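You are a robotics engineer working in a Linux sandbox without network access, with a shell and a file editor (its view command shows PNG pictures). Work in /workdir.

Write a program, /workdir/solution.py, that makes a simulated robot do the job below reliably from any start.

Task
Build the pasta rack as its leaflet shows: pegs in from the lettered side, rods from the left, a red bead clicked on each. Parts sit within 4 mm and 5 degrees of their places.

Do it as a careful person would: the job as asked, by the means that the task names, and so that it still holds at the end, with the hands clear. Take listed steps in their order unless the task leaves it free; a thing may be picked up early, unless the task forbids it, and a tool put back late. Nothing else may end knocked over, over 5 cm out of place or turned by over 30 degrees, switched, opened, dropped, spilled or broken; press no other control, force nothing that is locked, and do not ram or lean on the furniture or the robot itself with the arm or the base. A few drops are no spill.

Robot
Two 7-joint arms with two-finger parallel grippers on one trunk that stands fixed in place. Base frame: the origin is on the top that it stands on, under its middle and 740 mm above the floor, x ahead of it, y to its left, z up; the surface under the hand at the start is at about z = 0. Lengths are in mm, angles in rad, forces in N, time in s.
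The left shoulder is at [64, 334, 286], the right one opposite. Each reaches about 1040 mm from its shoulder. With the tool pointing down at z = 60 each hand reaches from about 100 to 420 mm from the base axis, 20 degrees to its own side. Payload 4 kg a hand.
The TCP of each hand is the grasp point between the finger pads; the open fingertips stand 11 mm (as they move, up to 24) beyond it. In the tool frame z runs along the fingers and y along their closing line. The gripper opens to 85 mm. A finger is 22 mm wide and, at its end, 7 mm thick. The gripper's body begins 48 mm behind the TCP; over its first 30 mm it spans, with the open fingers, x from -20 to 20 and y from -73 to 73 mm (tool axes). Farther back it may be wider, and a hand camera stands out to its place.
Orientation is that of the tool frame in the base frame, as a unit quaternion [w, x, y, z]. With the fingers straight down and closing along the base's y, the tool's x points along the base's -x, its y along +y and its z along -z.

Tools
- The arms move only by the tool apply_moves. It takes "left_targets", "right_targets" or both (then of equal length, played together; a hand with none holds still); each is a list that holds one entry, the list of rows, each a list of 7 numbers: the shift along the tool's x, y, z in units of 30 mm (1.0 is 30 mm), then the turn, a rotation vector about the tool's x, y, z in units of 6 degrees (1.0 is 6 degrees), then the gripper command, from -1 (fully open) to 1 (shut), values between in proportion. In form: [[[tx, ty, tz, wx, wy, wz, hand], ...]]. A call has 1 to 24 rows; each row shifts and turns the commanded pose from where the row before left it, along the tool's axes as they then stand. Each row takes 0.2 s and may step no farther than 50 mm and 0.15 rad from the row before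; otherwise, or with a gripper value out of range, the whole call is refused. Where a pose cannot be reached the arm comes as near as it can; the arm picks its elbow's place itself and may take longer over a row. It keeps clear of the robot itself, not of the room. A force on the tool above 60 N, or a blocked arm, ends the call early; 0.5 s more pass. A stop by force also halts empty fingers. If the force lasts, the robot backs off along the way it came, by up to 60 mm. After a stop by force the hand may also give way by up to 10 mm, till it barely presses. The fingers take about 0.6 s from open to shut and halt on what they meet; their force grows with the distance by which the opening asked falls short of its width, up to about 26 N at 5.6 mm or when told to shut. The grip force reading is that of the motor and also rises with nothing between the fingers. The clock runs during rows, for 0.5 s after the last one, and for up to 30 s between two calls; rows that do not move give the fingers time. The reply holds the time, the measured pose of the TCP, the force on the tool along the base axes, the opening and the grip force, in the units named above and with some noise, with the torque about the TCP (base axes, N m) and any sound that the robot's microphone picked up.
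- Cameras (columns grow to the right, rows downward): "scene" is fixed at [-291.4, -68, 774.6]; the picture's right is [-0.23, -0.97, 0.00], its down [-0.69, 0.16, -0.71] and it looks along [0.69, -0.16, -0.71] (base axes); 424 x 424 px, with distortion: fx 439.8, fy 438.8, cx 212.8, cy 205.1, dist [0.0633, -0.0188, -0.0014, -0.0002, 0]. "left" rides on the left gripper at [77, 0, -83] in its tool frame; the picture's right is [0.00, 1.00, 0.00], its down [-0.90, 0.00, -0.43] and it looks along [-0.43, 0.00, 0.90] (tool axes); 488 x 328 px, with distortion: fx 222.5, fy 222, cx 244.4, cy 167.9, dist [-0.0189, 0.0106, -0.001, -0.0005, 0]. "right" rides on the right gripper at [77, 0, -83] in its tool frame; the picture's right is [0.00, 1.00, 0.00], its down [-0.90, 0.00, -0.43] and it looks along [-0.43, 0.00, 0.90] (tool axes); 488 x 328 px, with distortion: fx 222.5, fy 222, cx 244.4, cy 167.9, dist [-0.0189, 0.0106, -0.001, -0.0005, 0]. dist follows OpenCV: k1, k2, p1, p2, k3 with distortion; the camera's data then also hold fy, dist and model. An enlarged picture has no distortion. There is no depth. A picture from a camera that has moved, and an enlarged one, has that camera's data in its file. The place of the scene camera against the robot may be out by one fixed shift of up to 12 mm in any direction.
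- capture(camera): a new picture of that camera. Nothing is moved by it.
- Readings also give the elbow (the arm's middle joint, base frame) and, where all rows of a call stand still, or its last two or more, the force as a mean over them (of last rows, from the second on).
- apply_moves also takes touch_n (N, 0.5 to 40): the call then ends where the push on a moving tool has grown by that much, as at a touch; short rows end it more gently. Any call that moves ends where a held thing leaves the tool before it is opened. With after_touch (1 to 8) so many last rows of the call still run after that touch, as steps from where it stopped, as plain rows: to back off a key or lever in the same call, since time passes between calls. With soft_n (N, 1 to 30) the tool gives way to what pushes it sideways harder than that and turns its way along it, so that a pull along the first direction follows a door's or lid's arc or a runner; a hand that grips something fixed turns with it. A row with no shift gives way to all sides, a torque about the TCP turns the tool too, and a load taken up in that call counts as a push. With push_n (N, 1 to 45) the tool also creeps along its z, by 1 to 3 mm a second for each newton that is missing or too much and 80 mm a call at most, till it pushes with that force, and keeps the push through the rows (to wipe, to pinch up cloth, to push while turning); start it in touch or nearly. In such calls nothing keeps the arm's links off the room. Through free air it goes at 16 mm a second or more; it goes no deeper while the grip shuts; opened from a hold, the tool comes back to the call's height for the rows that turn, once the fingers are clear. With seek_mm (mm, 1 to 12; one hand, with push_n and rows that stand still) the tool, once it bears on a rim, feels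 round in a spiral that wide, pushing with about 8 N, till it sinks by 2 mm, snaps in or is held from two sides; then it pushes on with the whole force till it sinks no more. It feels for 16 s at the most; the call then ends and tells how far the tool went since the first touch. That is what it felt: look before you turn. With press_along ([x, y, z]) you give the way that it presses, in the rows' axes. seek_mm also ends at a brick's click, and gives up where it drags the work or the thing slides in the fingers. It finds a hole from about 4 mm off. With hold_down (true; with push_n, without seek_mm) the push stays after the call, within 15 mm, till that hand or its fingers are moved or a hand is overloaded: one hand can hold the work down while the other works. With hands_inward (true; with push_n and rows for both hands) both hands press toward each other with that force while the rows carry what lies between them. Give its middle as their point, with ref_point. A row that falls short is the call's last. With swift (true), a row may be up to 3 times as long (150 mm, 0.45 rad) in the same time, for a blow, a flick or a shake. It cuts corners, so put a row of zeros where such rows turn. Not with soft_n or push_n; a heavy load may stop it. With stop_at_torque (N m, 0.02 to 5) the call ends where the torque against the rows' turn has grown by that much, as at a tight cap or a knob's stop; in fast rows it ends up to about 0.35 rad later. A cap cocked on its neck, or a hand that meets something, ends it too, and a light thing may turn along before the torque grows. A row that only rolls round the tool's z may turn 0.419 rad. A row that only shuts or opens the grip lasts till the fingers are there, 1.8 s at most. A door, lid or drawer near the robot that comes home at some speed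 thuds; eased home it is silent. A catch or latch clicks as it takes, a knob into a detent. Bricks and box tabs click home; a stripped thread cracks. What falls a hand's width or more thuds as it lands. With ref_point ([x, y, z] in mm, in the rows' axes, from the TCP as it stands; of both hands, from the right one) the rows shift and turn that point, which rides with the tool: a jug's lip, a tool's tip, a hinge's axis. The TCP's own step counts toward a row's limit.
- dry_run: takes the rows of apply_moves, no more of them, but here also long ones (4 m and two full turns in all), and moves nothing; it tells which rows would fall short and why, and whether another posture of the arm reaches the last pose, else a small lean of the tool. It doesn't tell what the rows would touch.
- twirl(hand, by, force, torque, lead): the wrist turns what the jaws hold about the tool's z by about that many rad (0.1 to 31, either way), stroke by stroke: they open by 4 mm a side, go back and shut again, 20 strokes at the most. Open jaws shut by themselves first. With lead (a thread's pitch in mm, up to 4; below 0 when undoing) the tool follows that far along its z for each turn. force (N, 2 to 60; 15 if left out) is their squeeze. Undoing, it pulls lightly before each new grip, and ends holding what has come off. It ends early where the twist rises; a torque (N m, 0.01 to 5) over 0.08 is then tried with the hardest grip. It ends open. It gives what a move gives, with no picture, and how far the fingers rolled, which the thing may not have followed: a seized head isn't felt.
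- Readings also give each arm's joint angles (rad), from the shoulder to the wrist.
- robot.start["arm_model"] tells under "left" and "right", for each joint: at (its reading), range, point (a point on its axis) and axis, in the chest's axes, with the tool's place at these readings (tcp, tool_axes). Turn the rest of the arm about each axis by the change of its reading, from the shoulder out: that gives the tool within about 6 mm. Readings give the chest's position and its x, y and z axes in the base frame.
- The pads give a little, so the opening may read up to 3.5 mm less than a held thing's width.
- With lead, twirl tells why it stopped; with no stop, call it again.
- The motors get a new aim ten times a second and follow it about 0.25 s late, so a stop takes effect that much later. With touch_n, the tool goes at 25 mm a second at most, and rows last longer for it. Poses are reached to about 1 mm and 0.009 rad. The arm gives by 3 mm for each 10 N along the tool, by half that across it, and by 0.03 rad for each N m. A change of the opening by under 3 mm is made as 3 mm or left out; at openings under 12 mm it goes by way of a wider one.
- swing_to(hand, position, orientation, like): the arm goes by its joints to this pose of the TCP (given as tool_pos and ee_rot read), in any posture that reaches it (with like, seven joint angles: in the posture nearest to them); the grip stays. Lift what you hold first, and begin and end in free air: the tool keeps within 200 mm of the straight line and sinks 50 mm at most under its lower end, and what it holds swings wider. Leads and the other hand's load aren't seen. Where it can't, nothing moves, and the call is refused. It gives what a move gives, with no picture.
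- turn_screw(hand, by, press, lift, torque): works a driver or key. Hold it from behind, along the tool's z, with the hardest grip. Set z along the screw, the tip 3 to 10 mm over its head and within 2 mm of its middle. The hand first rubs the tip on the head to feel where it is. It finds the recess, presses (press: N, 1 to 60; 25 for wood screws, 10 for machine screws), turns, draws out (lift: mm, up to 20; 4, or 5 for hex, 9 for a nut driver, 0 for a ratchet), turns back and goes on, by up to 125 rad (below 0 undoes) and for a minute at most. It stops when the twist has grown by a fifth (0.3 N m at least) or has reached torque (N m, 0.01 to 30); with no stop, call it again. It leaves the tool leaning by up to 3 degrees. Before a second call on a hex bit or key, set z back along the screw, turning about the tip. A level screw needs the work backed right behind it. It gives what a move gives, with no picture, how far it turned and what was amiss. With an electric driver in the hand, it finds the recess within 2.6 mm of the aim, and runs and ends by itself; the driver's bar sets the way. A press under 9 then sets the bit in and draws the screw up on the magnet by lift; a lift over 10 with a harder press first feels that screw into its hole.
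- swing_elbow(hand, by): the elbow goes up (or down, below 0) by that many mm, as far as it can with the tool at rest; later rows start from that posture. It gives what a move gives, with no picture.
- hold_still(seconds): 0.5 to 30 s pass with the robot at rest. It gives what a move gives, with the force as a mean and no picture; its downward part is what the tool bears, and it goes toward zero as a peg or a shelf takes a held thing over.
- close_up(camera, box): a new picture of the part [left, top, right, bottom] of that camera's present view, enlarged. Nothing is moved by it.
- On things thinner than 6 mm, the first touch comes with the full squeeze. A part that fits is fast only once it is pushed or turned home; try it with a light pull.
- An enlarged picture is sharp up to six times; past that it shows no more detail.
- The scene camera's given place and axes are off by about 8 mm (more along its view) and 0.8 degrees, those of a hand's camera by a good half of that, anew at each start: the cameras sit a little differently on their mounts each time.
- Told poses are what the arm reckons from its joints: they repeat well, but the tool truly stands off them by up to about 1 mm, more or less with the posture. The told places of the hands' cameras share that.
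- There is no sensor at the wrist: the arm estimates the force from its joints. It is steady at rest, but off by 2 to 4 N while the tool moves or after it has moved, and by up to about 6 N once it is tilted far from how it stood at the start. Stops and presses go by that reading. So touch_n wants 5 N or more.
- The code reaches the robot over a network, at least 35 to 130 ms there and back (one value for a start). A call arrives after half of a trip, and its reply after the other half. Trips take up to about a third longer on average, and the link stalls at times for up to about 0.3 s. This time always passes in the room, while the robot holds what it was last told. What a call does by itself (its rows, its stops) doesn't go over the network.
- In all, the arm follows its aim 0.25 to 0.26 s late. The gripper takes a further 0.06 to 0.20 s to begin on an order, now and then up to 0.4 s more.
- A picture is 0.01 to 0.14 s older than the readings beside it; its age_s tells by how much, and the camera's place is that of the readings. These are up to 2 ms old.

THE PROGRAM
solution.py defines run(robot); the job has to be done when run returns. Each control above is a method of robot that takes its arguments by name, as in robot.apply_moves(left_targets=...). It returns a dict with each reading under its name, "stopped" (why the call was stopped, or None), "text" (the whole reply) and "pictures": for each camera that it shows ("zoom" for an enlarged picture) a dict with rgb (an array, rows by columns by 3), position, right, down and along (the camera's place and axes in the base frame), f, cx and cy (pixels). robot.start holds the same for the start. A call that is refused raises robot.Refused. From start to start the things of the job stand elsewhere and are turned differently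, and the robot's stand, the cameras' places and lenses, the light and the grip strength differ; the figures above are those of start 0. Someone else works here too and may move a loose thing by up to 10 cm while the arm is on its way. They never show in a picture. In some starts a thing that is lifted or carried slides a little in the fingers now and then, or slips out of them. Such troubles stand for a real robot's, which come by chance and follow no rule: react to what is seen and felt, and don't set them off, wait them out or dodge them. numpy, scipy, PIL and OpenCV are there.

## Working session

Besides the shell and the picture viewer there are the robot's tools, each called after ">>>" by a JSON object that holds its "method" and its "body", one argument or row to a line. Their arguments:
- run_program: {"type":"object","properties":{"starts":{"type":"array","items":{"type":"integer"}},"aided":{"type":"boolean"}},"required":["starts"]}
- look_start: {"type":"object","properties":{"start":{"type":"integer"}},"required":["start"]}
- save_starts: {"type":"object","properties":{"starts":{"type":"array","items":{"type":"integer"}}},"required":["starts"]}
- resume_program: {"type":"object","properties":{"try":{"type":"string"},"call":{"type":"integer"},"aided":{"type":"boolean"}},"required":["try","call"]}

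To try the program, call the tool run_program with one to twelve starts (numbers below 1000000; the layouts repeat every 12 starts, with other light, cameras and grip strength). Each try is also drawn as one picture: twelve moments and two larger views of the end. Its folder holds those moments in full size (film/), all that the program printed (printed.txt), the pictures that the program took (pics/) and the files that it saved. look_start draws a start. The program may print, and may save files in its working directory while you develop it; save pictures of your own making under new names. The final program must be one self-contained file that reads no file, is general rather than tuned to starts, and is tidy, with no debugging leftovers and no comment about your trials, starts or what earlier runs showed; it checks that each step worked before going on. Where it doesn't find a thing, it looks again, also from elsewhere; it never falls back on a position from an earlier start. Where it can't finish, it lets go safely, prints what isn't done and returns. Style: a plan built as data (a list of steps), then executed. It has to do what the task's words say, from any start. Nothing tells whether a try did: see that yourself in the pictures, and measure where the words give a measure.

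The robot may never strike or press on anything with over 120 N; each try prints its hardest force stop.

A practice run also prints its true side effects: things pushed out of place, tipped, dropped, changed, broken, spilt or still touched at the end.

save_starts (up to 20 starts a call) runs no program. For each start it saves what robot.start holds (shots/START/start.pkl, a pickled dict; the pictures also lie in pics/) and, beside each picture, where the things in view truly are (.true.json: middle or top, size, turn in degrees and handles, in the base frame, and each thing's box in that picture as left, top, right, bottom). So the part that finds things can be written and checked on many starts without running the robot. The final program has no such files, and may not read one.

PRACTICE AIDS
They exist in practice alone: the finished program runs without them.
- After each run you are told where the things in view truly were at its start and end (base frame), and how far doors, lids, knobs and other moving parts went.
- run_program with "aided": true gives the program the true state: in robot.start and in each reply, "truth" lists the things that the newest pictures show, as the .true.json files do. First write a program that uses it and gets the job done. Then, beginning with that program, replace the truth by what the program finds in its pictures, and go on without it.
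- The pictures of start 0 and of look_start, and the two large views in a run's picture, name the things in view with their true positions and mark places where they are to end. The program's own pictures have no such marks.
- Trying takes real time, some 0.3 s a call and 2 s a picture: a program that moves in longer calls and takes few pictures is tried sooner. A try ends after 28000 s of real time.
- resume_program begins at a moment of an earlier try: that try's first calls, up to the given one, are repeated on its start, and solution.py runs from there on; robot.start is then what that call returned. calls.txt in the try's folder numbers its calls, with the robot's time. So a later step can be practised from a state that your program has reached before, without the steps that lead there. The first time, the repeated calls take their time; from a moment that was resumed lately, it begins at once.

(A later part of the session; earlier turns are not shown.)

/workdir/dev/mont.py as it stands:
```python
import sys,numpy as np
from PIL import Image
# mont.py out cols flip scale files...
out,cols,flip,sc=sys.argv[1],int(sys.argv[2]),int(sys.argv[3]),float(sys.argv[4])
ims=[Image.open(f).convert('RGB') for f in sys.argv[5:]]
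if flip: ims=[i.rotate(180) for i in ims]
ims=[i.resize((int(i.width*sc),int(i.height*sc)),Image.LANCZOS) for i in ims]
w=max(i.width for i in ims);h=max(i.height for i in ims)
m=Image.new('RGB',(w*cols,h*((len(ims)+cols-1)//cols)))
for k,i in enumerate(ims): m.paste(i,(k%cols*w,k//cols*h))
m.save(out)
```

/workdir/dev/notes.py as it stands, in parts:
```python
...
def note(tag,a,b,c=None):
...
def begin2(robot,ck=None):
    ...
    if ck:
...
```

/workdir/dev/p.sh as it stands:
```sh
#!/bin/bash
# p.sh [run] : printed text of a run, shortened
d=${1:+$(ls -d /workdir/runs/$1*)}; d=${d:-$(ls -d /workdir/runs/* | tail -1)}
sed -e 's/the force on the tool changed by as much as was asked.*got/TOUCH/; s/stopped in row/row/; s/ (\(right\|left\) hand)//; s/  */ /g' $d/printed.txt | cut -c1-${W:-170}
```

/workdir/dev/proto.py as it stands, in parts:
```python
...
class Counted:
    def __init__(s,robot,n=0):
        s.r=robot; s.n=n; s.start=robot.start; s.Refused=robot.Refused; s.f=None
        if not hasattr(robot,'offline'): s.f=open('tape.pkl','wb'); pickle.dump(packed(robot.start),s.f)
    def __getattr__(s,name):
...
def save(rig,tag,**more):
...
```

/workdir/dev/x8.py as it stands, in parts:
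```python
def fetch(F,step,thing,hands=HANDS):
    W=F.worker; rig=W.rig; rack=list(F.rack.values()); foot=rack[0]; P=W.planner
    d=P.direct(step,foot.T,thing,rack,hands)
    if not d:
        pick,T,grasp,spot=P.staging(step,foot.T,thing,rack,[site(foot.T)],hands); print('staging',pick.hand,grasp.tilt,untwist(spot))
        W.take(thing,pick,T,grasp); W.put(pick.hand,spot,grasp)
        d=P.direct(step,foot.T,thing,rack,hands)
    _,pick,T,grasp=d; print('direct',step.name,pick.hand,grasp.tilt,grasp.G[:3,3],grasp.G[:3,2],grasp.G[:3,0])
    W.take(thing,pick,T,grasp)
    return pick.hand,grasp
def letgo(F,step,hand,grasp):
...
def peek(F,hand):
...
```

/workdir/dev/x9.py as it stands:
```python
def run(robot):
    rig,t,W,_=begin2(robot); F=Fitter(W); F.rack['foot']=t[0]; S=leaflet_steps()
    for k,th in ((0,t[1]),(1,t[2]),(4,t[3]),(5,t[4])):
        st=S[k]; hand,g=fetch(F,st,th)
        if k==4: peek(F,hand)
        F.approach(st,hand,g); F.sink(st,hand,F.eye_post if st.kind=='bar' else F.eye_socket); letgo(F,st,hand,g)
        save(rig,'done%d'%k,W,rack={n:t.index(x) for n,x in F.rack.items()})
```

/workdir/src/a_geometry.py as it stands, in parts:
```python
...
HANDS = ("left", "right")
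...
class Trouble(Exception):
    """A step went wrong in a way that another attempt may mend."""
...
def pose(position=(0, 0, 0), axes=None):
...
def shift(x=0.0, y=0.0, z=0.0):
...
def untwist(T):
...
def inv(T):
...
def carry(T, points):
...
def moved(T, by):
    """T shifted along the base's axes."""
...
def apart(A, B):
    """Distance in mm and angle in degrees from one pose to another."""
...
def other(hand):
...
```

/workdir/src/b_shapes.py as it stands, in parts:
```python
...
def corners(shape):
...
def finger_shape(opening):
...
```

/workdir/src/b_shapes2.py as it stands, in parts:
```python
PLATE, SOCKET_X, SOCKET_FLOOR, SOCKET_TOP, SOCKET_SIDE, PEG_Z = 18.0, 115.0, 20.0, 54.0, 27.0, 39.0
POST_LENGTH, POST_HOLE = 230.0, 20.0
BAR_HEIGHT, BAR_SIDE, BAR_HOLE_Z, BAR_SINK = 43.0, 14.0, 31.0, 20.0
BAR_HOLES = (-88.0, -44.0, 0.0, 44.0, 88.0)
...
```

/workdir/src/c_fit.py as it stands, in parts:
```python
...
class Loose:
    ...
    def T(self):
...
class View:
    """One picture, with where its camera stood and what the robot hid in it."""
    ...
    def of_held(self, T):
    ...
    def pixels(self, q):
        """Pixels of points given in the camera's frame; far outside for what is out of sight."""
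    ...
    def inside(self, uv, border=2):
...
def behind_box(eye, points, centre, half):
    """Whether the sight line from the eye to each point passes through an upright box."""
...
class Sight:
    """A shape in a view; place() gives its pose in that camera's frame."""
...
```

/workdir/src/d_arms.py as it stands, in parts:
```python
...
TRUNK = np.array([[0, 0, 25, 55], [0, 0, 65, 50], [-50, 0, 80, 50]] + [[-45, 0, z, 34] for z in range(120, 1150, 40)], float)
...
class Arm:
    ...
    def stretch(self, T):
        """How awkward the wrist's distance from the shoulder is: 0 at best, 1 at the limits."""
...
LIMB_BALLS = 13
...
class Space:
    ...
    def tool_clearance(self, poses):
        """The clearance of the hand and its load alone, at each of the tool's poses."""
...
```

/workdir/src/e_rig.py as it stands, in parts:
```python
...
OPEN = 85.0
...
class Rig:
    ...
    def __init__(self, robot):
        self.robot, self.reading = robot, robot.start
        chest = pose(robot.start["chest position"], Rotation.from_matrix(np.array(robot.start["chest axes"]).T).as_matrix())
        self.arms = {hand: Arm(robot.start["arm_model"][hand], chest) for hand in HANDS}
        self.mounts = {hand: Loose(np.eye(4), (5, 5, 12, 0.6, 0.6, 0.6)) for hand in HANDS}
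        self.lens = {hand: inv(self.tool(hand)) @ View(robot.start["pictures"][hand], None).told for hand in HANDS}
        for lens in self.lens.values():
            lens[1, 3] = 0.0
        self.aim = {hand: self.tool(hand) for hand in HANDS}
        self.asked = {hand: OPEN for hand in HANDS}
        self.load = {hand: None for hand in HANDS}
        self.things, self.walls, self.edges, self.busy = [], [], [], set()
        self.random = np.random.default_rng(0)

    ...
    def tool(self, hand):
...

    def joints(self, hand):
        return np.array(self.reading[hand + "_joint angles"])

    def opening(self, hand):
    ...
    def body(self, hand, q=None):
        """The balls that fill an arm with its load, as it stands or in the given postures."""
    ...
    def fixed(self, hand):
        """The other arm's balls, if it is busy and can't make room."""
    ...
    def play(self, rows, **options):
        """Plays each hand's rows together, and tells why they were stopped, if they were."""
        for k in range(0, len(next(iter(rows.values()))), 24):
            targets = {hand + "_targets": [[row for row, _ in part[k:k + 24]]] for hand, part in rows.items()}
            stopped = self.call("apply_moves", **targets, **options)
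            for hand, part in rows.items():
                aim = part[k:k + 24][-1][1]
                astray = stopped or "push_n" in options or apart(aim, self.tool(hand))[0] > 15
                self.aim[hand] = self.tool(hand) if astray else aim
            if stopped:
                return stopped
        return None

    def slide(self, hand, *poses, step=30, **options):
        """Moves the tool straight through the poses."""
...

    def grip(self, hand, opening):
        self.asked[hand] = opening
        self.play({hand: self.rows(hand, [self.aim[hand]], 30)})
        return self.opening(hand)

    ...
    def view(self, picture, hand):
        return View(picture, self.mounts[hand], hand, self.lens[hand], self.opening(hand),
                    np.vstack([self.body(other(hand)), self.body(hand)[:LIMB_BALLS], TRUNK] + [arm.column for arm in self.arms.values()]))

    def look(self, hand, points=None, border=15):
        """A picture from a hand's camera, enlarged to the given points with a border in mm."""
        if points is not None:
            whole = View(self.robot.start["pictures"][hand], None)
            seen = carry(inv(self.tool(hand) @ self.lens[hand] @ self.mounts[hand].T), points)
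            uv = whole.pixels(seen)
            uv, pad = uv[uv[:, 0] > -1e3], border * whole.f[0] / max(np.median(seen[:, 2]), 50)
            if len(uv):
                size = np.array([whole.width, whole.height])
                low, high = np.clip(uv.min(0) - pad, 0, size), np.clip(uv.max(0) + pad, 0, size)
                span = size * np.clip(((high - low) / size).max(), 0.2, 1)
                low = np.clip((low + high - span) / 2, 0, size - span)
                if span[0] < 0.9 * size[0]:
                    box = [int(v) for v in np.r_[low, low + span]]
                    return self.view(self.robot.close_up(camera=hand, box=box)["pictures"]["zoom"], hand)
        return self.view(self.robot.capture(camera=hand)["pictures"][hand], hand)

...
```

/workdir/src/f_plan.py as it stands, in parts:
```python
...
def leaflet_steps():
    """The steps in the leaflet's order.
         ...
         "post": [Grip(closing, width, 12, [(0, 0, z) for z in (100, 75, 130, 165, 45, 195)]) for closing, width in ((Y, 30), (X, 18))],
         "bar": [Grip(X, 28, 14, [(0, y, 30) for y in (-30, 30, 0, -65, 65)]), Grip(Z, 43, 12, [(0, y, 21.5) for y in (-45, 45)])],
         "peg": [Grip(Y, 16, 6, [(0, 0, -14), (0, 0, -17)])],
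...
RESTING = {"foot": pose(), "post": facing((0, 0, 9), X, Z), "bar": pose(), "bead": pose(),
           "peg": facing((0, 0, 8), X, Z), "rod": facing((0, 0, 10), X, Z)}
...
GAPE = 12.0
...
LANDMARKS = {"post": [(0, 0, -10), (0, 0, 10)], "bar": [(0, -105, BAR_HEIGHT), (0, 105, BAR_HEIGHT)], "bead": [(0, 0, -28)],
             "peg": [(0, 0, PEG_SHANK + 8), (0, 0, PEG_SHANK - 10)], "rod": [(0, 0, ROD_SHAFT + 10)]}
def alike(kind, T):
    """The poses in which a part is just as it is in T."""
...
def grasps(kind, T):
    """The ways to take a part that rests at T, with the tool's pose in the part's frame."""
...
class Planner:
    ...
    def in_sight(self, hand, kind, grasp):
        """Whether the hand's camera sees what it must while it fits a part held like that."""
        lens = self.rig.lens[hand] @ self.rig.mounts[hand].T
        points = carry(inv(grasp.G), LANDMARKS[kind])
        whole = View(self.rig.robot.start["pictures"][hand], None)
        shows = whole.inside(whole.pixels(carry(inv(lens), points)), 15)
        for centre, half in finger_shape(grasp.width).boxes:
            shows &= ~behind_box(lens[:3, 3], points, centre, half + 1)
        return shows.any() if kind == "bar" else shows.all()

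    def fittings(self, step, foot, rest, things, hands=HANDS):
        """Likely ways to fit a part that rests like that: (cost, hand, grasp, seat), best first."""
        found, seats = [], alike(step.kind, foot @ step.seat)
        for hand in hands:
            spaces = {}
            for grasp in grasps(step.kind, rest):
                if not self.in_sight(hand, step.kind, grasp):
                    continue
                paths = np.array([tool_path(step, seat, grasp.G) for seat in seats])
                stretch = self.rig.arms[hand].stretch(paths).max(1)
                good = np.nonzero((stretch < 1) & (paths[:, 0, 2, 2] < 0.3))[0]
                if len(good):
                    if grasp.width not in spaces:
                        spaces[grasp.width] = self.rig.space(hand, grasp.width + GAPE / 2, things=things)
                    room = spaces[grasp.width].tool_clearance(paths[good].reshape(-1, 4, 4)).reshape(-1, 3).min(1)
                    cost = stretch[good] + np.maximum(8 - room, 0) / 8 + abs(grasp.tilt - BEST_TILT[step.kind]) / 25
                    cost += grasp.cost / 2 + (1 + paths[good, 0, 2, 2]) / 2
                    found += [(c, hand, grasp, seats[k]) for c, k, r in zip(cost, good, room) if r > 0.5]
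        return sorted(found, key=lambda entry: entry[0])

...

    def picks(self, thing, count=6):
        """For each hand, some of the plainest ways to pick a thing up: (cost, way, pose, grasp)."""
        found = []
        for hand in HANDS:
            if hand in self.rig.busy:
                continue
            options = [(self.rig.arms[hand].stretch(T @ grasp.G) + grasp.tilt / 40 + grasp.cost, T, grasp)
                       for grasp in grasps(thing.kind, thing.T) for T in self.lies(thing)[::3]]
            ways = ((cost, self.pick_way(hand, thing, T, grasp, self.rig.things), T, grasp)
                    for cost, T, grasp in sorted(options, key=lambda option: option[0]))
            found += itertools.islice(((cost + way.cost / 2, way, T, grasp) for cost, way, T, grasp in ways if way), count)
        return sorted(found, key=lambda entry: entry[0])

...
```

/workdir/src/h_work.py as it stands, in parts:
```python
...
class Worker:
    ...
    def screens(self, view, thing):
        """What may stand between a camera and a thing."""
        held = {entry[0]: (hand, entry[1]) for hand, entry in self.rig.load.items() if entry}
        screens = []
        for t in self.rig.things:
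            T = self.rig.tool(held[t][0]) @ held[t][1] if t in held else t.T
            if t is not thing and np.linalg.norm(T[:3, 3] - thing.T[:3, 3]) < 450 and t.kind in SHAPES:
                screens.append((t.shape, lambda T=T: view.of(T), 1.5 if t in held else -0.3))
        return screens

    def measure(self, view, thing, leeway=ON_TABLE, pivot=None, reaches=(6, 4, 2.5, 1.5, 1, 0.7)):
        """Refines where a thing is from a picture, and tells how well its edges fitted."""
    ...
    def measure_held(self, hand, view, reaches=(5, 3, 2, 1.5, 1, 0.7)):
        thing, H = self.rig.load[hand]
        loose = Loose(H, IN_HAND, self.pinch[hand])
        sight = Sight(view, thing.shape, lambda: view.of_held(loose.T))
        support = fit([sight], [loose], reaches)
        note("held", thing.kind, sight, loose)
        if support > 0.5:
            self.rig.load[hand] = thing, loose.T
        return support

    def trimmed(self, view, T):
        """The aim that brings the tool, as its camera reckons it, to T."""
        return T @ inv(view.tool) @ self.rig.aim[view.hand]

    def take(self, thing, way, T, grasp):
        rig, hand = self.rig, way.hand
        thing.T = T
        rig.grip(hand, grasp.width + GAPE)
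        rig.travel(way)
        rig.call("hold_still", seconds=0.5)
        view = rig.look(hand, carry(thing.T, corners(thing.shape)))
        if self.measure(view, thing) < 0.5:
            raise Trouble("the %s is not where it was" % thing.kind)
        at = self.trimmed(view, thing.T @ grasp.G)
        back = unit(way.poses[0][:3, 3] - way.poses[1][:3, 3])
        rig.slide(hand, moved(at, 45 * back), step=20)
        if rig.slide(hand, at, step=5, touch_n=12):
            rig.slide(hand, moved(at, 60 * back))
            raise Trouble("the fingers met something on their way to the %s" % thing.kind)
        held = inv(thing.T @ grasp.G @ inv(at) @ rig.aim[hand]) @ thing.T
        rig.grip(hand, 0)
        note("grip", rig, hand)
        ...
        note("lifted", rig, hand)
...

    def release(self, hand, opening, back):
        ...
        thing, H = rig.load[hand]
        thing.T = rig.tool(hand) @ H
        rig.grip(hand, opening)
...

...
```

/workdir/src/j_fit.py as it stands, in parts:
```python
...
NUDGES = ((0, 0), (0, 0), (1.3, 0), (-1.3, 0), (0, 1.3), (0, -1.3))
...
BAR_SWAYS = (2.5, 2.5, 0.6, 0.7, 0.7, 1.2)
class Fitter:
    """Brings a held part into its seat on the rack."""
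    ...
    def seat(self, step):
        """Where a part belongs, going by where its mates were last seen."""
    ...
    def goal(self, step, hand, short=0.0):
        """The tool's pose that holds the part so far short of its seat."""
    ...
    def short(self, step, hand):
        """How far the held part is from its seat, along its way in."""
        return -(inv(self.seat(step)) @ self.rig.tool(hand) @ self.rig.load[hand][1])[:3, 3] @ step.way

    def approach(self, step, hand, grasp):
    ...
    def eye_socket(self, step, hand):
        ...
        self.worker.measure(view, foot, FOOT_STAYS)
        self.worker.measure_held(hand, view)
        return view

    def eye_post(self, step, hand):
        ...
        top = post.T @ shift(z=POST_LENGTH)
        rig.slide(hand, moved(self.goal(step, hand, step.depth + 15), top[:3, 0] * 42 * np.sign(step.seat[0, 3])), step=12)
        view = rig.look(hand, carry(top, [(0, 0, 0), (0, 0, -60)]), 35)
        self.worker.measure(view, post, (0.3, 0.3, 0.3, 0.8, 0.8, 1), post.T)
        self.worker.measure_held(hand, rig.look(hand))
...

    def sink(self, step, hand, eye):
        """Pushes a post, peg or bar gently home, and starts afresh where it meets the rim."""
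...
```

```bash
cd /workdir; python3 - <<'EOF'
p='src/e_rig.py'; s=open(p).read()
s=s.replace('''        self.asked = {hand: OPEN''','''        self.bias = {hand: np.eye(4) for hand in HANDS}
        self.asked = {hand: OPEN''')
s=s.replace('''    def joints(self, hand):''','''    def sighted(self, hand):
        """The tool's pose as its camera reckons it."""
        return self.tool(hand) @ self.bias[hand]

    def joints(self, hand):''')
s=s.replace('''    def grip(self, hand, opening):''','''    def trimmed(self, hand, T):
        """The aim that brings the tool, as its camera reckons it, to T."""
        return T @ inv(self.bias[hand])

    def settle(self, hand, T, point):
        """Moves the tool to T, and shifts it till a point that rides on it is where T puts it."""
        aim = self.trimmed(hand, T)
        for _ in range(4):
            self.slide(hand, aim, step=6)
            error = carry(T, point) - carry(self.sighted(hand), point)
            if np.linalg.norm(error) < 0.55:
                break
            aim = moved(aim, np.clip(error, -3, 3) * 0.8)
        return self.aim[hand]

    def grip(self, hand, opening):''')
s=s.replace('''        return View(picture, self.mounts[hand], hand, self.lens[hand], self.opening(hand),
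                    np.vstack([self.body(other(hand)), self.body(hand)[:LIMB_BALLS], TRUNK] + [arm.column for arm in self.arms.values()]))
''','''        balls = [self.body(other(hand)), self.body(hand)[:LIMB_BALLS], TRUNK] + [arm.column for arm in self.arms.values()]
        view = View(picture, self.mounts[hand], hand, self.lens[hand], self.opening(hand), np.vstack(balls))
        self.bias[hand] = shift(*(inv(self.tool(hand)) @ view.tool)[:3, 3])
        return view
''')
s=s.replace('''            if stopped:
                return stopped
        return None
''','''            if stopped and "left the tool" in stopped:
                raise Trouble("a part slipped out of the fingers")
            if stopped:
                return stopped
        return None
''')
open(p,'w').write(s)

p='src/h_work.py'; s=open(p).read()
a=s.index('    def trimmed'); b=s.index('    def take')
s=s[:a]+s[b:]
s=s.replace("at = self.trimmed(view, thing.T @ grasp.G)","at = rig.trimmed(hand, thing.T @ grasp.G)")
s=s.replace("held = inv(thing.T @ grasp.G @ inv(at) @ rig.aim[hand]) @ thing.T","held = inv(rig.sighted(hand)) @ thing.T\n        held[1, 3] = inv(grasp.G)[1, 3]")
s=s.replace("thing.T = rig.tool(hand) @ H","thing.T = rig.sighted(hand) @ H")
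open(p,'w').write(s)

p='src/j_fit.py'; s=open(p).read()
s=s.replace("self.rig.tool(hand) @ self.rig.load","self.rig.sighted(hand) @ self.rig.load")
s=s.replace('''        self.worker.measure_held(hand, view)
        return view
''','''        self.worker.measure_held(hand, view)
''')
s=s.replace('''step=12)
        return rig.look(hand)
''','''step=12)
''')
a=s.index('    def sink')
s=s[:a]+'''    def before(self, step, hand, short, nudge=(0, 0)):
        """Brings the part's leading end exactly into line, so far short of its seat."""
        rig = self.rig
        lead = carry(rig.load[hand][1], max(step.way[2], 0) * step.depth * Z)
        return rig.settle(hand, moved(self.goal(step, hand, short), self.seat(step)[:3, :2] @ nudge), lead)

    def sink(self, step, hand, eye):
        """Pushes a post, peg or bar gently home, and starts afresh where it meets the rim."""
        rig = self.rig
        for nudge in NUDGES:
            eye(step, hand)
            way = self.seat(step)[:3, :3] @ step.way
            start = self.before(step, hand, step.depth + 3, nudge)
            for touch in (9, 14):
                rig.slide(hand, moved(start, way * (step.depth + 7)), step=3, touch_n=touch)
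                short = self.short(step, hand)
                note("sink %.1f" % short, rig, hand)
                if short < 2:
                    return
                if short > step.depth - 4:
                    break
            rig.slide(hand, moved(start, -way * 9), step=6)
        raise Trouble("the %s does not go in" % step.name)
'''
open(p,'w').write(s)
p='dev/x8.py'; s=open(p).read()
s=s.replace('''    W.take(thing,pick,T,grasp)
    return''','''    try: W.take(thing,pick,T,grasp)
    except Trouble as e:
        print('TROUBLE',e); rig.load[pick.hand]=None; rig.grip(pick.hand,60); rig.slide(pick.hand,moved(rig.aim[pick.hand],40*Z)); return fetch(F,step,thing,hands)
    return''')
open(p,'w').write(s)
p='dev/x9.py'; s=open(p).read()
s=s.replace("        if k==4: peek(F,hand)\n","")
open(p,'w').write(s)
p='dev/proto.py'; s=open(p).read()
s=s.replace("if not hasattr(robot,'offline'): s.f","if False: s.f")
open(p,'w').write(s)
EOF
dev/build.sh dev/proto.py dev/notes.py dev/x8.py dev/x9.py
```

```text
(no output)
```

>>> {"method": "run_program", "body": {
  "starts": [10]
}}

```text
start 10: the program ran to its end; ended at 212 s after 153 calls; force stops 0; side effects: none; picture: runs/020_start10/film.png
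truly, at the start (base frame, mm): rack foot middle [283.0, 58.0, 27.0], turned -94.0 degrees; rack post middle [521.0, -237.0, 9.0], turned 92.0 degrees; cross bar middle [393.0, -183.0, 22.0], turned 2.0 degrees; locking peg middle [249.0, -380.0, 8.0], turned -95.0 degrees; rack post middle [460.0, -289.0, 9.0], turned 92.0 degrees; cross bar middle [334.0, -255.0, 22.0], turned -6.0 degrees; locking peg middle [324.0, -465.0, 8.0], turned -72.0 degrees; drying rod middle [257.0, 393.0, 19.0], turned 0.0 degrees; drying rod middle [303.0, 392.0, 19.0], turned 0.0 degrees; drying rod middle [349.0, 392.0, 19.0], turned 0.0 degrees; drying rod middle [395.0, 392.0, 19.0], turned 0.0 degrees; drying rod middle [441.0, 392.0, 19.0], turned 0.0 degrees; end bead middle [257.0, -128.0, 11.0], turned -57.0 degrees; end bead middle [88.0, -181.0, 11.0], turned -26.0 degrees; end bead middle [146.0, -208.0, 11.0], turned -114.0 degrees; end bead middle [142.0, -350.0, 11.0], turned -123.0 degrees
truly, at the end (base frame, mm): rack foot middle [283.0, 58.0, 27.0], turned -94.0 degrees; rack post middle [291.0, 173.0, 135.0], turned 86.0 degrees; cross bar middle [291.0, 173.0, 254.0], turned -94.0 degrees; locking peg middle [249.0, -380.0, 8.0], turned -95.0 degrees; rack post middle [275.0, -57.0, 135.0], turned -94.0 degrees; cross bar middle [275.0, -57.0, 254.0], turned -94.0 degrees; locking peg middle [324.0, -465.0, 8.0], turned -72.0 degrees; drying rod middle [257.0, 393.0, 19.0], turned 0.0 degrees; drying rod middle [303.0, 392.0, 19.0], turned 0.0 degrees; drying rod middle [349.0, 392.0, 19.0], turned 0.0 degrees; drying rod middle [395.0, 392.0, 19.0], turned 0.0 degrees; drying rod middle [441.0, 392.0, 19.0], turned 0.0 degrees; end bead middle [257.0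, -128.0, 11.0], turned -57.0 degrees; end bead middle [88.0, -181.0, 11.0], turned -26.0 degrees; end bead middle [146.0, -208.0, 11.0], turned -114.0 degrees; end bead middle [133.0, -302.0, 11.0], turned 43.0 degrees
ow 5 (left hand): the force on the tool changed by as much as was asked; the commanded pose now lies on the row's line, as far along as the tool got | []
#105 measure post sup 1.00 n 13 [ 0.    0.   -0.   -0.05  0.11 -0.  ] [0.3  0.3  0.3  0.74 0.37 1.  ]
#106 held bar sup 0.98 n 71 [-0.02 -0.   -0.08 -0.   -0.59  0.02] [0.35 0.21 0.87 0.44 0.69 0.33]
#111 sink 19.4 t=158.1 pos [354.2 171.1 288.3] F [ 0.6 -2.  -2.3] M [0.3, -0.04, 0.03] open 27.9 44.6 | stopped in row 5 (left hand): the force on the tool changed by as much as was asked; the commanded pose now lies on the row's line, as far along as the tool got | []
#114 measure post sup 1.00 n 11 [-0.01 -0.   -0.    0.02 -0.04  0.01] [0.3  0.3  0.3  0.74 0.37 1.  ]
#115 held bar sup 0.97 n 69 [ 0.21  0.   -0.09 -0.02 -1.88  0.04] [0.37 0.23 0.94 0.45 0.76 0.36]
#121 sink 1.3 t=169.1 pos [354.5 170.  270.1] F [ 1.7  0.3 -2.9] M [-0.03, 0.23, -0.18] open 27.9 44.8 | stopped in row 10 (left hand): the force on the tool changed by as much as was asked; the commanded pose now lies on the row's line, as far along as the tool got | []
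at seat [-0.47  1.73  1.41 -0.08 -0.17  0.07]
#125 measure bar sup 0.99 n 149 [ 0.53 -0.97  0.79  0.72  0.36 -0.03] [0.29 0.29 0.9  0.66 0.56 0.16]
in foot [-0.47  0.37  1.81 -0.15 -0.37  0.26]
CHECKPOINT done4 125
direct right cross bar left 0 [ 0.   30.   39.36] [ 0. -0. -1.] [0. 1. 0.]
#131 measure bar sup 1.00 n 158 [-0.11 -0.09  0.06  0.    0.    0.28] [0.16 0.33 0.28 0.18 0.2  0.13]
#134 grip t=188.6 pos [ 336.2 -226.3   39.2] F [ 0.   0.4 -1.1] M [-0.11, 0.06, -0.05] open 27.9 44.7 | None | []
#136 lifted t=191.2 pos [ 336.5 -226.   108.9] F [-0.2 -0.7 -2.7] M [0.12, -0.07, -0.15] open 27.9 44.8 | None | []
#137 held bar sup 1.00 n 58 [ 0.49 -0.26 -0.13 -0.07 -0.09 -0.16] [0.36 0.24 0.92 0.49 1.14 0.25]
#142 measure post sup 1.00 n 26 [-0.    0.01 -0.   -0.17 -0.   -0.  ] [0.3  0.3  0.3  0.21 0.16 0.99]
#143 held bar sup 1.00 n 58 [-0.04  0.04  0.08  0.01 -0.09  0.03] [0.37 0.25 0.94 0.49 1.14 0.25]
#149 sink 1.6 t=208.6 pos [304.4 -59.5 271.2] F [-0.3  1.   0.2] M [-0.1, 0.18, 0.0] open 27.9 44.4 | stopped in row 10 (left hand): the force on the tool changed by as much as was asked; the commanded pose now lies on the row's line, as far along as the tool got | []
at seat [ 0.51 -0.01  2.46 -0.1  -0.11  0.02]
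#153 measure bar sup 1.00 n 143 [-0.33  0.43  0.08 -0.04  0.29  0.12] [0.38 0.36 0.88 0.97 0.72 0.13]
in foot [-0.12 -0.18  2.3  -0.5  -0.25  0.3 ]
CHECKPOINT done5 153
```

```bash
cd /workdir; dev/p.sh | head -32
```

```text
direct left post right 48 [ 16.7 -0. 139.15] [-0.67 0. -0.74] [ 0.74 -0. -0.67]
#4 measure post sup 1.00 n 154 [ 0.59 0.04 0.02 -0. 0. -0.11] [0.15 0.97 0.3 0.2 0.2 0.14]
#7 grip t=11.6 pos [ 521.9 -259.9 24.9] F [ 0.6 0.7 -2.3] M [0.27, 0.11, -0.09] open 30.0 44.5 | None | []
#9 lifted t=14.3 pos [ 521.5 -260.2 95.5] F [-0.5 1. -3.5] M [0.33, 0.22, -0.03] open 30.0 45.0 | None | []
#10 held post sup 1.00 n 84 [-0.02 0.09 0.17 -0.03 0.16 0.02] [1.38 0.3 1.29 0.38 0.85 0.4 ]
#14 refused right [ 1.71 -0.36 1.41 2.06 1. -0.04 1.74] -> [ 1.62 0.01 1.02 2.11 1.42 -0.37 1.77] [ 599.9 -196.4 446.9] [438.36 69.01 408.28]
#19 measure foot sup 0.78 n 132 [-0.84 -1.08 -0.04 -0.02 -0. 0.03] [0.83 0.25 0.19 0.09 0.1 0.4 ]
#19 held post sup 0.94 n 48 [-0.12 0.12 -0.43 -0.08 0.1 0.08] [1.4 0.41 1.29 0.38 0.84 0.4 ]
#24 sink -0.0 t=36.8 pos [289.2 156.3 158.2] F [-1.6 0.9 -0.4] M [0.35, -0.04, -0.13] open 30.0 44.5 | row 14: TOUCH | []
at seat [ 0.23 0.39 -0.26 -0.13 -0.03 0.07]
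#28 measure post sup 0.86 n 112 [-0.78 -0.79 0. 0.09 -0.05 -0.06] [0.26 1.19 1.5 0.91 0.24 1. ]
in foot [ 0.94 -0.16 -0.26 -0.06 0.04 -0.05]
CHECKPOINT done0 28
direct right post right 58 [-14.62 0. 110.43] [ 0.53 -0. -0.85] [-0.85 0. -0.53]
#36 measure post sup 1.00 n 130 [ 0.29 0.04 0.01 -0. 0. -0.43] [0.15 0.99 0.29 0.2 0.2 0.16]
#39 grip t=59.9 pos [ 459.5 -283.8 23.4] F [ 1.1 2. -3. ] M [0.33, 0.07, -0.06] open 30.0 45.3 | None | []
#41 lifted t=62.4 pos [ 459.5 -284.1 93.6] F [ 0.6 2.1 -4.8] M [0.32, 0.08, -0.13] open 30.0 44.8 | None | []
#42 held post sup 1.00 n 38 [ 0.1 0.09 0.13 -0.08 0.3 0.04] [1.37 0.38 1.19 0.36 1.05 0.44]
#48 measure foot sup 0.79 n 160 [ 0.72 1.36 0.01 -0.01 -0. -0.07] [0.69 0.3 0.19 0.09 0.09 0.36]
#48 held post sup 0.94 n 48 [ 0.06 0.02 -0.46 -0.01 0.07 0.02] [1.38 0.36 1.28 0.38 1.09 0.45]
#50 sink -0.1 t=79.7 pos [276. -42.1 130.4] F [ 0.5 -1.8 0.4] M [0.01, 0.07, -0.08] open 30.0 44.5 | row 14: TOUCH | []
at seat [ 0.16 -0.02 -0.2 0.01 -0.03 0.2 ]
#54 measure post sup 0.89 n 92 [-0.37 0.23 -0. -0.02 0.11 0.01] [0.24 1.14 1.5 0.94 0.29 1. ]
in foot [ 0. -0.47 -0.2 -0.01 -0.06 0.22]
CHECKPOINT done1 54
direct left cross bar left 0 [ 0. 65. 39.36] [ 0. -0. -1.] [0. 1. 0.]
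#64 measure bar sup 1.00 n 195 [-0.64 0.43 0. 0.02 -0. -0.38] [0.15 0.3 0.28 0.17 0.2 0.12]
#67 grip t=108.6 pos [ 390. -118.2 38.8] F [-0.5 0.2 -0.6] M [-0.02, -0.14, 0.21] open 27.9 44.4 | None | []
#69 lifted t=111.1 pos [ 390.1 -118.1 109.3] F [ 1. 2.1 -3.3] M [-0.1, 0.11, -0.14] open 27.9 44.0 | None | []
#70 held bar sup 1.00 n 73 [-0.48 -0.33 -0.32 0.01 -0.08 -0.18] [0.29 0.18 0.71 0.41 0.57 0.27]
#72 refused left [ 0.77 0.47 -0.43 1.7 -1.59 -0.19 -0.18] -> [ 0.63 0.28 -0.22 1.72 -0.79 0.57 -0.31] [ 399.5 -280.8 327.2] [ 364.7 -186.94 360.34]
#77 measure post sup 1.00 n 5 [-0.05 -0.02 -0. 0.31 -0.88 0.11] [0.3 0.3 0.3 0.76 0.36 1. ]
```

```bash
cd /workdir; dev/p.sh | sed -n 32,48p; cd runs/020_start10; python3 ../../dev/mont.py /tmp/m.png 2 0 0.7 ov_077_measure_post.png ov_114_measure_post.png ov_115_held_bar.png ov_142_measure_post.png ov_143_held_bar.png ov_153_measure_bar.png
```

```text
#77 measure post sup 1.00 n 5 [-0.05 -0.02 -0. 0.31 -0.88 0.11] [0.3 0.3 0.3 0.76 0.36 1. ]
#78 held bar sup 0.96 n 71 [-0.29 0.07 0.08 0.01 0.22 0.02] [0.37 0.22 0.87 0.45 0.73 0.33]
#82 sink 20.4 t=129.8 pos [354.6 169.2 288.3] F [-0.8 -0.9 -2.3] M [0.24, -0.14, 0.01] open 27.9 44.6 | row 4: TOUCH | []
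#85 measure post sup 1.00 n 11 [-0. -0. 0. -0.02 0.04 0. ] [0.3 0.3 0.3 0.74 0.37 1. ]
#86 held bar sup 0.96 n 71 [ 0.11 0.04 0.07 0.01 -1.23 0.04] [0.37 0.22 0.9 0.45 0.72 0.34]
#92 sink 19.9 t=139.2 pos [353.1 170.6 288.5] F [-0.4 0.1 -0.6] M [0.02, -0.25, -0.01] open 27.9 44.5 | row 4: TOUCH | []
#95 measure post sup 1.00 n 14 [-0.01 -0. -0. 0.04 -0.11 0.02] [0.3 0.3 0.3 0.75 0.37 1. ]
#96 held bar sup 0.93 n 71 [ 0.05 0.01 0. -0.02 -0.25 0.03] [0.39 0.23 0.9 0.46 0.78 0.35]
#102 sink 19.2 t=149.2 pos [353.1 169.7 288.5] F [ 1.5 1. -2.5] M [-0.11, 0.12, -0.09] open 27.9 44.8 | row 5: TOUCH | []
#105 measure post sup 1.00 n 13 [ 0. 0. -0. -0.05 0.11 -0. ] [0.3 0.3 0.3 0.74 0.37 1. ]
#106 held bar sup 0.98 n 71 [-0.02 -0. -0.08 -0. -0.59 0.02] [0.35 0.21 0.87 0.44 0.69 0.33]
#111 sink 19.4 t=158.1 pos [354.2 171.1 288.3] F [ 0.6 -2. -2.3] M [0.3, -0.04, 0.03] open 27.9 44.6 | row 5: TOUCH | []
#114 measure post sup 1.00 n 11 [-0.01 -0. -0. 0.02 -0.04 0.01] [0.3 0.3 0.3 0.74 0.37 1. ]
#115 held bar sup 0.97 n 69 [ 0.21 0. -0.09 -0.02 -1.88 0.04] [0.37 0.23 0.94 0.45 0.76 0.36]
#121 sink 1.3 t=169.1 pos [354.5 170. 270.1] F [ 1.7 0.3 -2.9] M [-0.03, 0.23, -0.18] open 27.9 44.8 | row 10: TOUCH | []
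at seat [-0.47 1.73 1.41 -0.08 -0.17 0.07]
#125 measure bar sup 0.99 n 149 [ 0.53 -0.97 0.79 0.72 0.36 -0.03] [0.29 0.29 0.9 0.66 0.56 0.16]
```

View /tmp/m.png

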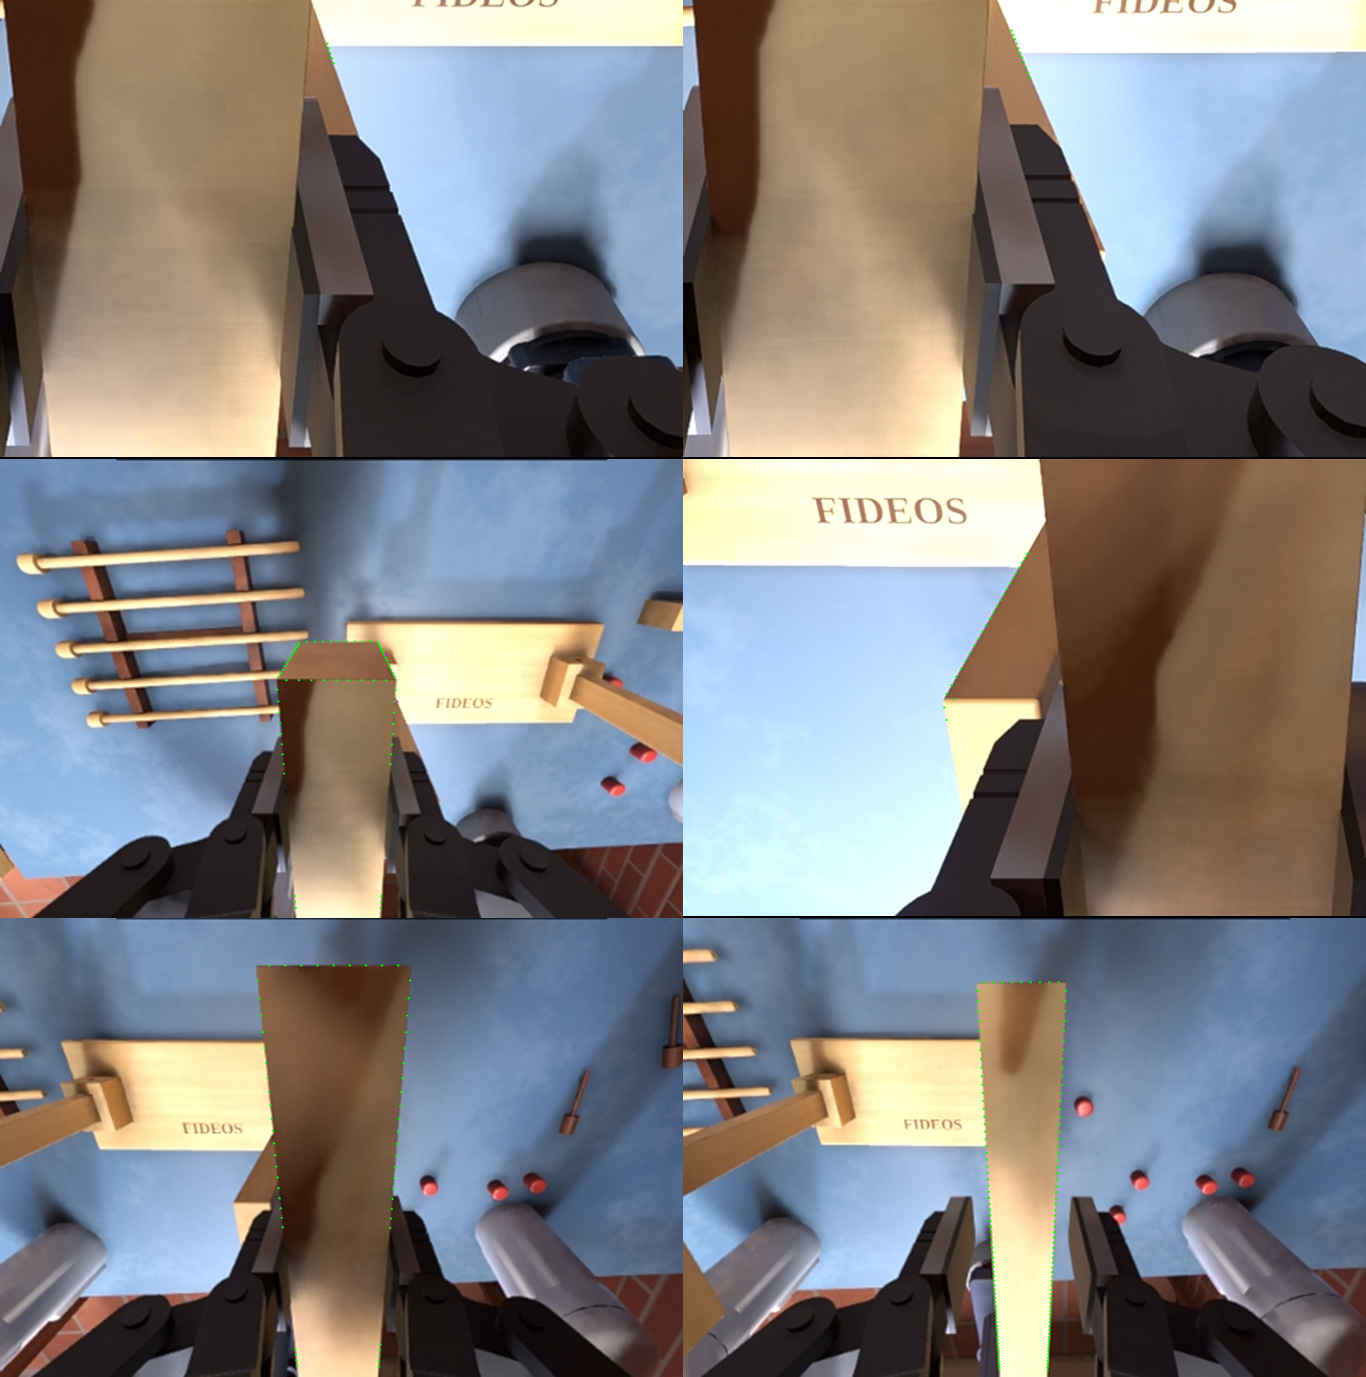

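```bash
cd /workdir; python3 - <<'EOF'
p='src/b_shapes2.py'; s=open(p).read()
s=s.replace("43.0, 14.0, 31.0, 20.0","43.0, 14.0, 31.0, 18.0"); open(p,'w').write(s)
p='src/f_plan.py'; s=open(p).read()
s=s.replace("for y in (-30, 30, 0, -65, 65)]","for y in (-30, 30, -45, 45, 0)]")
a=s.index('        lens = self.rig.lens[hand] @'); b=s.index('    def fittings')
s=s[:a]+'''        shows = self.rig.would_see(hand, carry(inv(grasp.G), LANDMARKS[kind]), grasp.width)
        return shows.any() if kind == "bar" else shows.all()

'''+s[b:]
s=s.replace('''    def picks(self, thing, count=6):''','''    def backing(self, hand, rod):
        """The way to a grip on a fitted rod's head, and that grasp; or None."""
        rig = self.rig
        space = rig.space(hand, 20 + GAPE / 2, things=[t for t in rig.things if t is not rod], partner=rig.fixed(hand))
        options = [(T @ grasp.G, grasp) for grasp in grasps("rod", RESTING["rod"]) if grasp.width == 20
                   and grasp.G[2, 2] > 0.4 for T in alike("rod", rod.T)]
        poses = np.array([T for T, _ in options])
        room = space.tool_clearance(poses)
        costs = rig.arms[hand].stretch(poses) + np.maximum(6 - room, 0) / 6 + (1 + poses[:, 2, 2]) / 2
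        for k in np.argsort(costs):
            at, grasp = options[k]
            way = room[k] > 0.5 and rig.way(hand, [at @ shift(z=-55), at], space)
            if way:
                return way, grasp._replace(G=inv(rod.T) @ at)
        return None

    def picks(self, thing, count=6):''')
open(p,'w').write(s)
p='src/e_rig.py'; s=open(p).read()
s=s.replace('''    def look(self, hand,''','''    def would_see(self, hand, points, opening, load=None):
        """Which points, given in the tool's frame, the hand's camera sees past its fingers and its load."""
        lens, whole = self.lens[hand] @ self.mounts[hand].T, View(self.robot.start["pictures"][hand], None)
        shows = whole.inside(whole.pixels(carry(inv(lens), points)), 15)
        for shape, T in [(finger_shape(opening), pose())] + ([(load[0].shape, load[1])] if load else []):
            for centre, half in shape.boxes:
                shows &= ~behind_box(carry(inv(T), lens[:3, 3]), carry(inv(T), points), centre, half + 1)
        return shows

    def look(self, hand,''')
open(p,'w').write(s)
p='src/h_work.py'; s=open(p).read()
s=s.replace('''        sight = Sight(view, thing.shape, lambda: view.of_held(loose.T))''','''        thing.T = self.rig.sighted(hand) @ H
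        sight = Sight(view, thing.shape, lambda: view.of_held(loose.T), self.screens(view, thing))''')
s=s.replace("T = self.rig.tool(held[t][0])","T = self.rig.sighted(held[t][0])")
open(p,'w').write(s)
p='src/j_fit.py'; s=open(p).read()
a=s.index('        rig.slide(hand, moved(self.goal(step, hand, step.depth + 15)'); b=s.index('        self.worker.measure(view, post')
s=s[:a]+'''        marks = carry(top, [(x, y, z) for x in (-12, 12) for y in (-18, 18) for z in (0, -30)])
        above = self.goal(step, hand, step.depth + 15)
        beside = [moved(above, top[:3, :2] @ (x * np.sign(step.seat[0, 3]), y)) for x in (48, 62) for y in range(-90, 91, 15)]
        rig.slide(hand, max(beside, key=lambda T: rig.would_see(hand, carry(inv(T), marks), rig.opening(hand), rig.load[hand]).sum()
                            - apart(T, above)[0] / 200), step=15)
        view = rig.look(hand, marks, 20)
'''+s[b:]
s+='''
    def eye_bars(self, step, hand, names):
        """Measures cross bars and the held rod in one picture; tells how far the first bar has given way."""
        bars = [self.rack[name] for name in names]
        view, was = self.rig.look(hand, carry(bars[0].T, corners(bars[0].shape)), 25), bars[0].T
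        for bar in bars:
            self.worker.measure(view, bar, BAR_SWAYS, bar.T @ shift(z=BAR_HOLE_Z), (9, 6, 4, 2.5, 1.5, 1, 0.7))
        self.worker.measure_held(hand, view)
        return carry(inv(was) @ bars[0].T, (0, step.seat[1, 3], BAR_HOLE_Z))[0]

    def thread(self, step, hand):
        """Feeds a rod through the left bar and then the right one, watching that neither is pushed along."""
        rig = self.rig
        for names, face in ((step.mates, step.depth), (step.mates[::-1], step.depth - 2 * SOCKET_X)):
            for nudge in NUDGES:
                rig.slide(hand, rig.trimmed(hand, self.goal(step, hand, face + 10)), step=5, touch_n=12)
                note("before", rig, hand)
                self.eye_bars(step, hand, names)
                way = self.seat(step)[:3, 2]
                start = self.before(step, hand, face + 4, 1.4 * np.array(nudge))
                stopped = rig.slide(hand, moved(start, 16 * way), step=3, touch_n=7)
                note("entered", rig, hand)
                given = self.eye_bars(step, hand, names[:1])
                print("given", given, untwist(inv(self.seat(step)) @ rig.sighted(hand) @ rig.load[hand][1]))
                if not stopped and given < 5:
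                    break
                rig.slide(hand, moved(start, -6 * way), step=4)
                self.eye_bars(step, hand, names[:1])
            else:
                raise Trouble("%s does not go into the %s" % (step.name, names[0]))
        rig.slide(hand, rig.trimmed(hand, self.goal(step, hand, 8)), step=5, touch_n=12)
        self.eye_bars(step, hand, step.mates)
        rig.slide(hand, rig.trimmed(hand, self.goal(step, hand, -0.5)), step=3, touch_n=7)
        note("home", rig, hand)
'''
open(p,'w').write(s)
EOF
cat > dev/x12.py <<'EOF'
def run(robot):
    rig,t,W,_=begin2(robot); F=Fitter(W); F.rack['foot']=t[0]; S=leaflet_steps()
    for k,th in ((0,t[1]),(1,t[2]),(4,t[4]),(5,t[3]),(6,t[7]),(7,t[8])):
        st=S[k]; hand,g=fetch(F,st,th)
        F.approach(st,hand,g)
        if st.kind=='rod': F.thread(st,hand)
        else: F.sink(st,hand,F.eye_post if st.kind=='bar' else F.eye_socket)
        letgo(F,st,hand,g)
        save(rig,'done%d'%k,W,rack={n:t.index(x) for n,x in F.rack.items()})
EOF
dev/build.sh dev/proto.py dev/notes.py dev/x8.py dev/x12.py
```

```text
(no output)
```

>>> {"method": "run_program", "body": {
  "starts": [10]
}}

```text
start 10: the program crashed; ended at 74 s after 64 calls; force stops 0; side effects: pr post0 is still touched; picture: runs/021_start10/film.png
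truly, at the start (base frame, mm): rack foot middle [283.0, 58.0, 27.0], turned -94.0 degrees; rack post middle [521.0, -237.0, 9.0], turned 92.0 degrees; cross bar middle [393.0, -183.0, 22.0], turned 2.0 degrees; locking peg middle [249.0, -380.0, 8.0], turned -95.0 degrees; rack post middle [460.0, -289.0, 9.0], turned 92.0 degrees; cross bar middle [334.0, -255.0, 22.0], turned -6.0 degrees; locking peg middle [324.0, -465.0, 8.0], turned -72.0 degrees; drying rod middle [257.0, 393.0, 19.0], turned 0.0 degrees; drying rod middle [303.0, 392.0, 19.0], turned 0.0 degrees; drying rod middle [349.0, 392.0, 19.0], turned 0.0 degrees; drying rod middle [395.0, 392.0, 19.0], turned 0.0 degrees; drying rod middle [441.0, 392.0, 19.0], turned 0.0 degrees; end bead middle [257.0, -128.0, 11.0], turned -57.0 degrees; end bead middle [88.0, -181.0, 11.0], turned -26.0 degrees; end bead middle [146.0, -208.0, 11.0], turned -114.0 degrees; end bead middle [142.0, -350.0, 11.0], turned -123.0 degrees
truly, at the end (base frame, mm): rack foot middle [284.0, 75.0, 27.0], turned -94.0 degrees; rack post middle [288.0, 179.0, 180.0], turned 86.0 degrees; cross bar middle [393.0, -183.0, 22.0], turned 2.0 degrees; locking peg middle [249.0, -380.0, 8.0], turned -95.0 degrees; rack post middle [460.0, -289.0, 9.0], turned 92.0 degrees; cross bar middle [334.0, -255.0, 22.0], turned -6.0 degrees; locking peg middle [324.0, -465.0, 8.0], turned -72.0 degrees; drying rod middle [257.0, 393.0, 19.0], turned 0.0 degrees; drying rod middle [303.0, 392.0, 19.0], turned 0.0 degrees; drying rod middle [349.0, 392.0, 19.0], turned 0.0 degrees; drying rod middle [395.0, 392.0, 19.0], turned 0.0 degrees; drying rod middle [441.0, 392.0, 19.0], turned 0.0 degrees; end bead middle [257.0, -128.0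, 11.0], turned -57.0 degrees; end bead middle [88.0, -181.0, 11.0], turned -26.0 degrees; end bead middle [146.0, -208.0, 11.0], turned -114.0 degrees; end bead middle [142.0, -350.0, 11.0], turned -123.0 degrees
e, as far along as the tool got | []
#36 measure foot sup 0.53 n 150 [ 0.03 -0.81 -0.02 -0.01  0.   -0.1 ] [0.83 0.3  0.19 0.09 0.1  0.4 ]
#36 held post sup 0.55 n 51 [-0.03 -0.22  0.12  0.37 -0.59 -0.25] [1.44 0.44 1.49 0.37 0.83 0.43]
#39 sink 34.1 t=50.7 pos [288.  152.1 194.6] F [ 0.2  0.4 -2.3] M [0.25, 0.18, 0.06] open 30.0 44.5 | stopped in row 5 (right hand): the force on the tool changed by as much as was asked; the commanded pose now lies on the row's line, as far along as the tool got | []
#42 measure foot sup 0.56 n 153 [-0.41  0.02 -0.01 -0.01  0.01 -0.03] [0.8  0.36 0.19 0.09 0.1  0.4 ]
#42 held post sup 0.56 n 52 [-0.16  0.13 -0.07 -0.08 -1.37  0.05] [1.44 0.43 1.49 0.36 0.82 0.43]
#47 sink 35.3 t=58.0 pos [288.4 153.6 195.5] F [ 0.   0.6 -2. ] M [0.18, 0.06, -0.13] open 30.0 45.2 | stopped in row 4 (right hand): the force on the tool changed by as much as was asked; the commanded pose now lies on the row's line, as far along as the tool got | []
#50 measure foot sup 0.55 n 155 [ 0.13  0.47 -0.   -0.    0.   -0.02] [0.76 0.31 0.19 0.1  0.1  0.38]
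#50 held post sup 0.75 n 52 [-0.04  0.19  0.35 -0.23 -1.18  0.16] [1.43 0.41 1.39 0.35 0.82 0.44]
#55 sink 35.3 t=65.2 pos [290.  153.6 195.9] F [ 1.4  0.3 -0.9] M [0.18, 0.17, 0.04] open 30.0 45.2 | stopped in row 4 (right hand): the force on the tool changed by as much as was asked; the commanded pose now lies on the row's line, as far along as the tool got | []
#58 measure foot sup 0.58 n 158 [-0.02  0.54  0.    0.    0.    0.02] [0.7  0.32 0.19 0.1  0.1  0.36]
#58 held post sup 0.74 n 54 [ 0.21  0.03  0.33 -0.01  0.93  0.01] [1.44 0.41 1.4  0.35 0.81 0.44]
#63 sink 34.5 t=72.5 pos [287.2 154.5 195.6] F [ 1.2  1.7 -1.8] M [-0.06, -0.07, -0.17] open 30.0 44.9 | stopped in row 4 (right hand): the force on the tool changed by as much as was asked; the commanded pose now lies on the row's line, as far along as the tool got | []
Traceback (most recent call last):
  File "solution.py", line 1630, in run
    else: F.sink(st,hand,F.eye_post if st.kind=='bar' else F.eye_socket)
          ~~~~~~^^^^^^^^^^^^^^^^^^^^^^^^^^^^^^^^^^^^^^^^^^^^^^^^^^^^^^^^
  File "solution.py", line 1434, in sink
    raise Trouble("the %s does not go in" % step.name)
<run_path>.Trouble: the left post does not go in
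```

```bash
cd /workdir; sed -i 's/the force on the tool changed by as much as was asked.\*got/the force on the tool changed by as much as was asked.*got/' dev/p.sh; dev/p.sh | sed -n '/done1/,$p'
```

```text
(no output)
```

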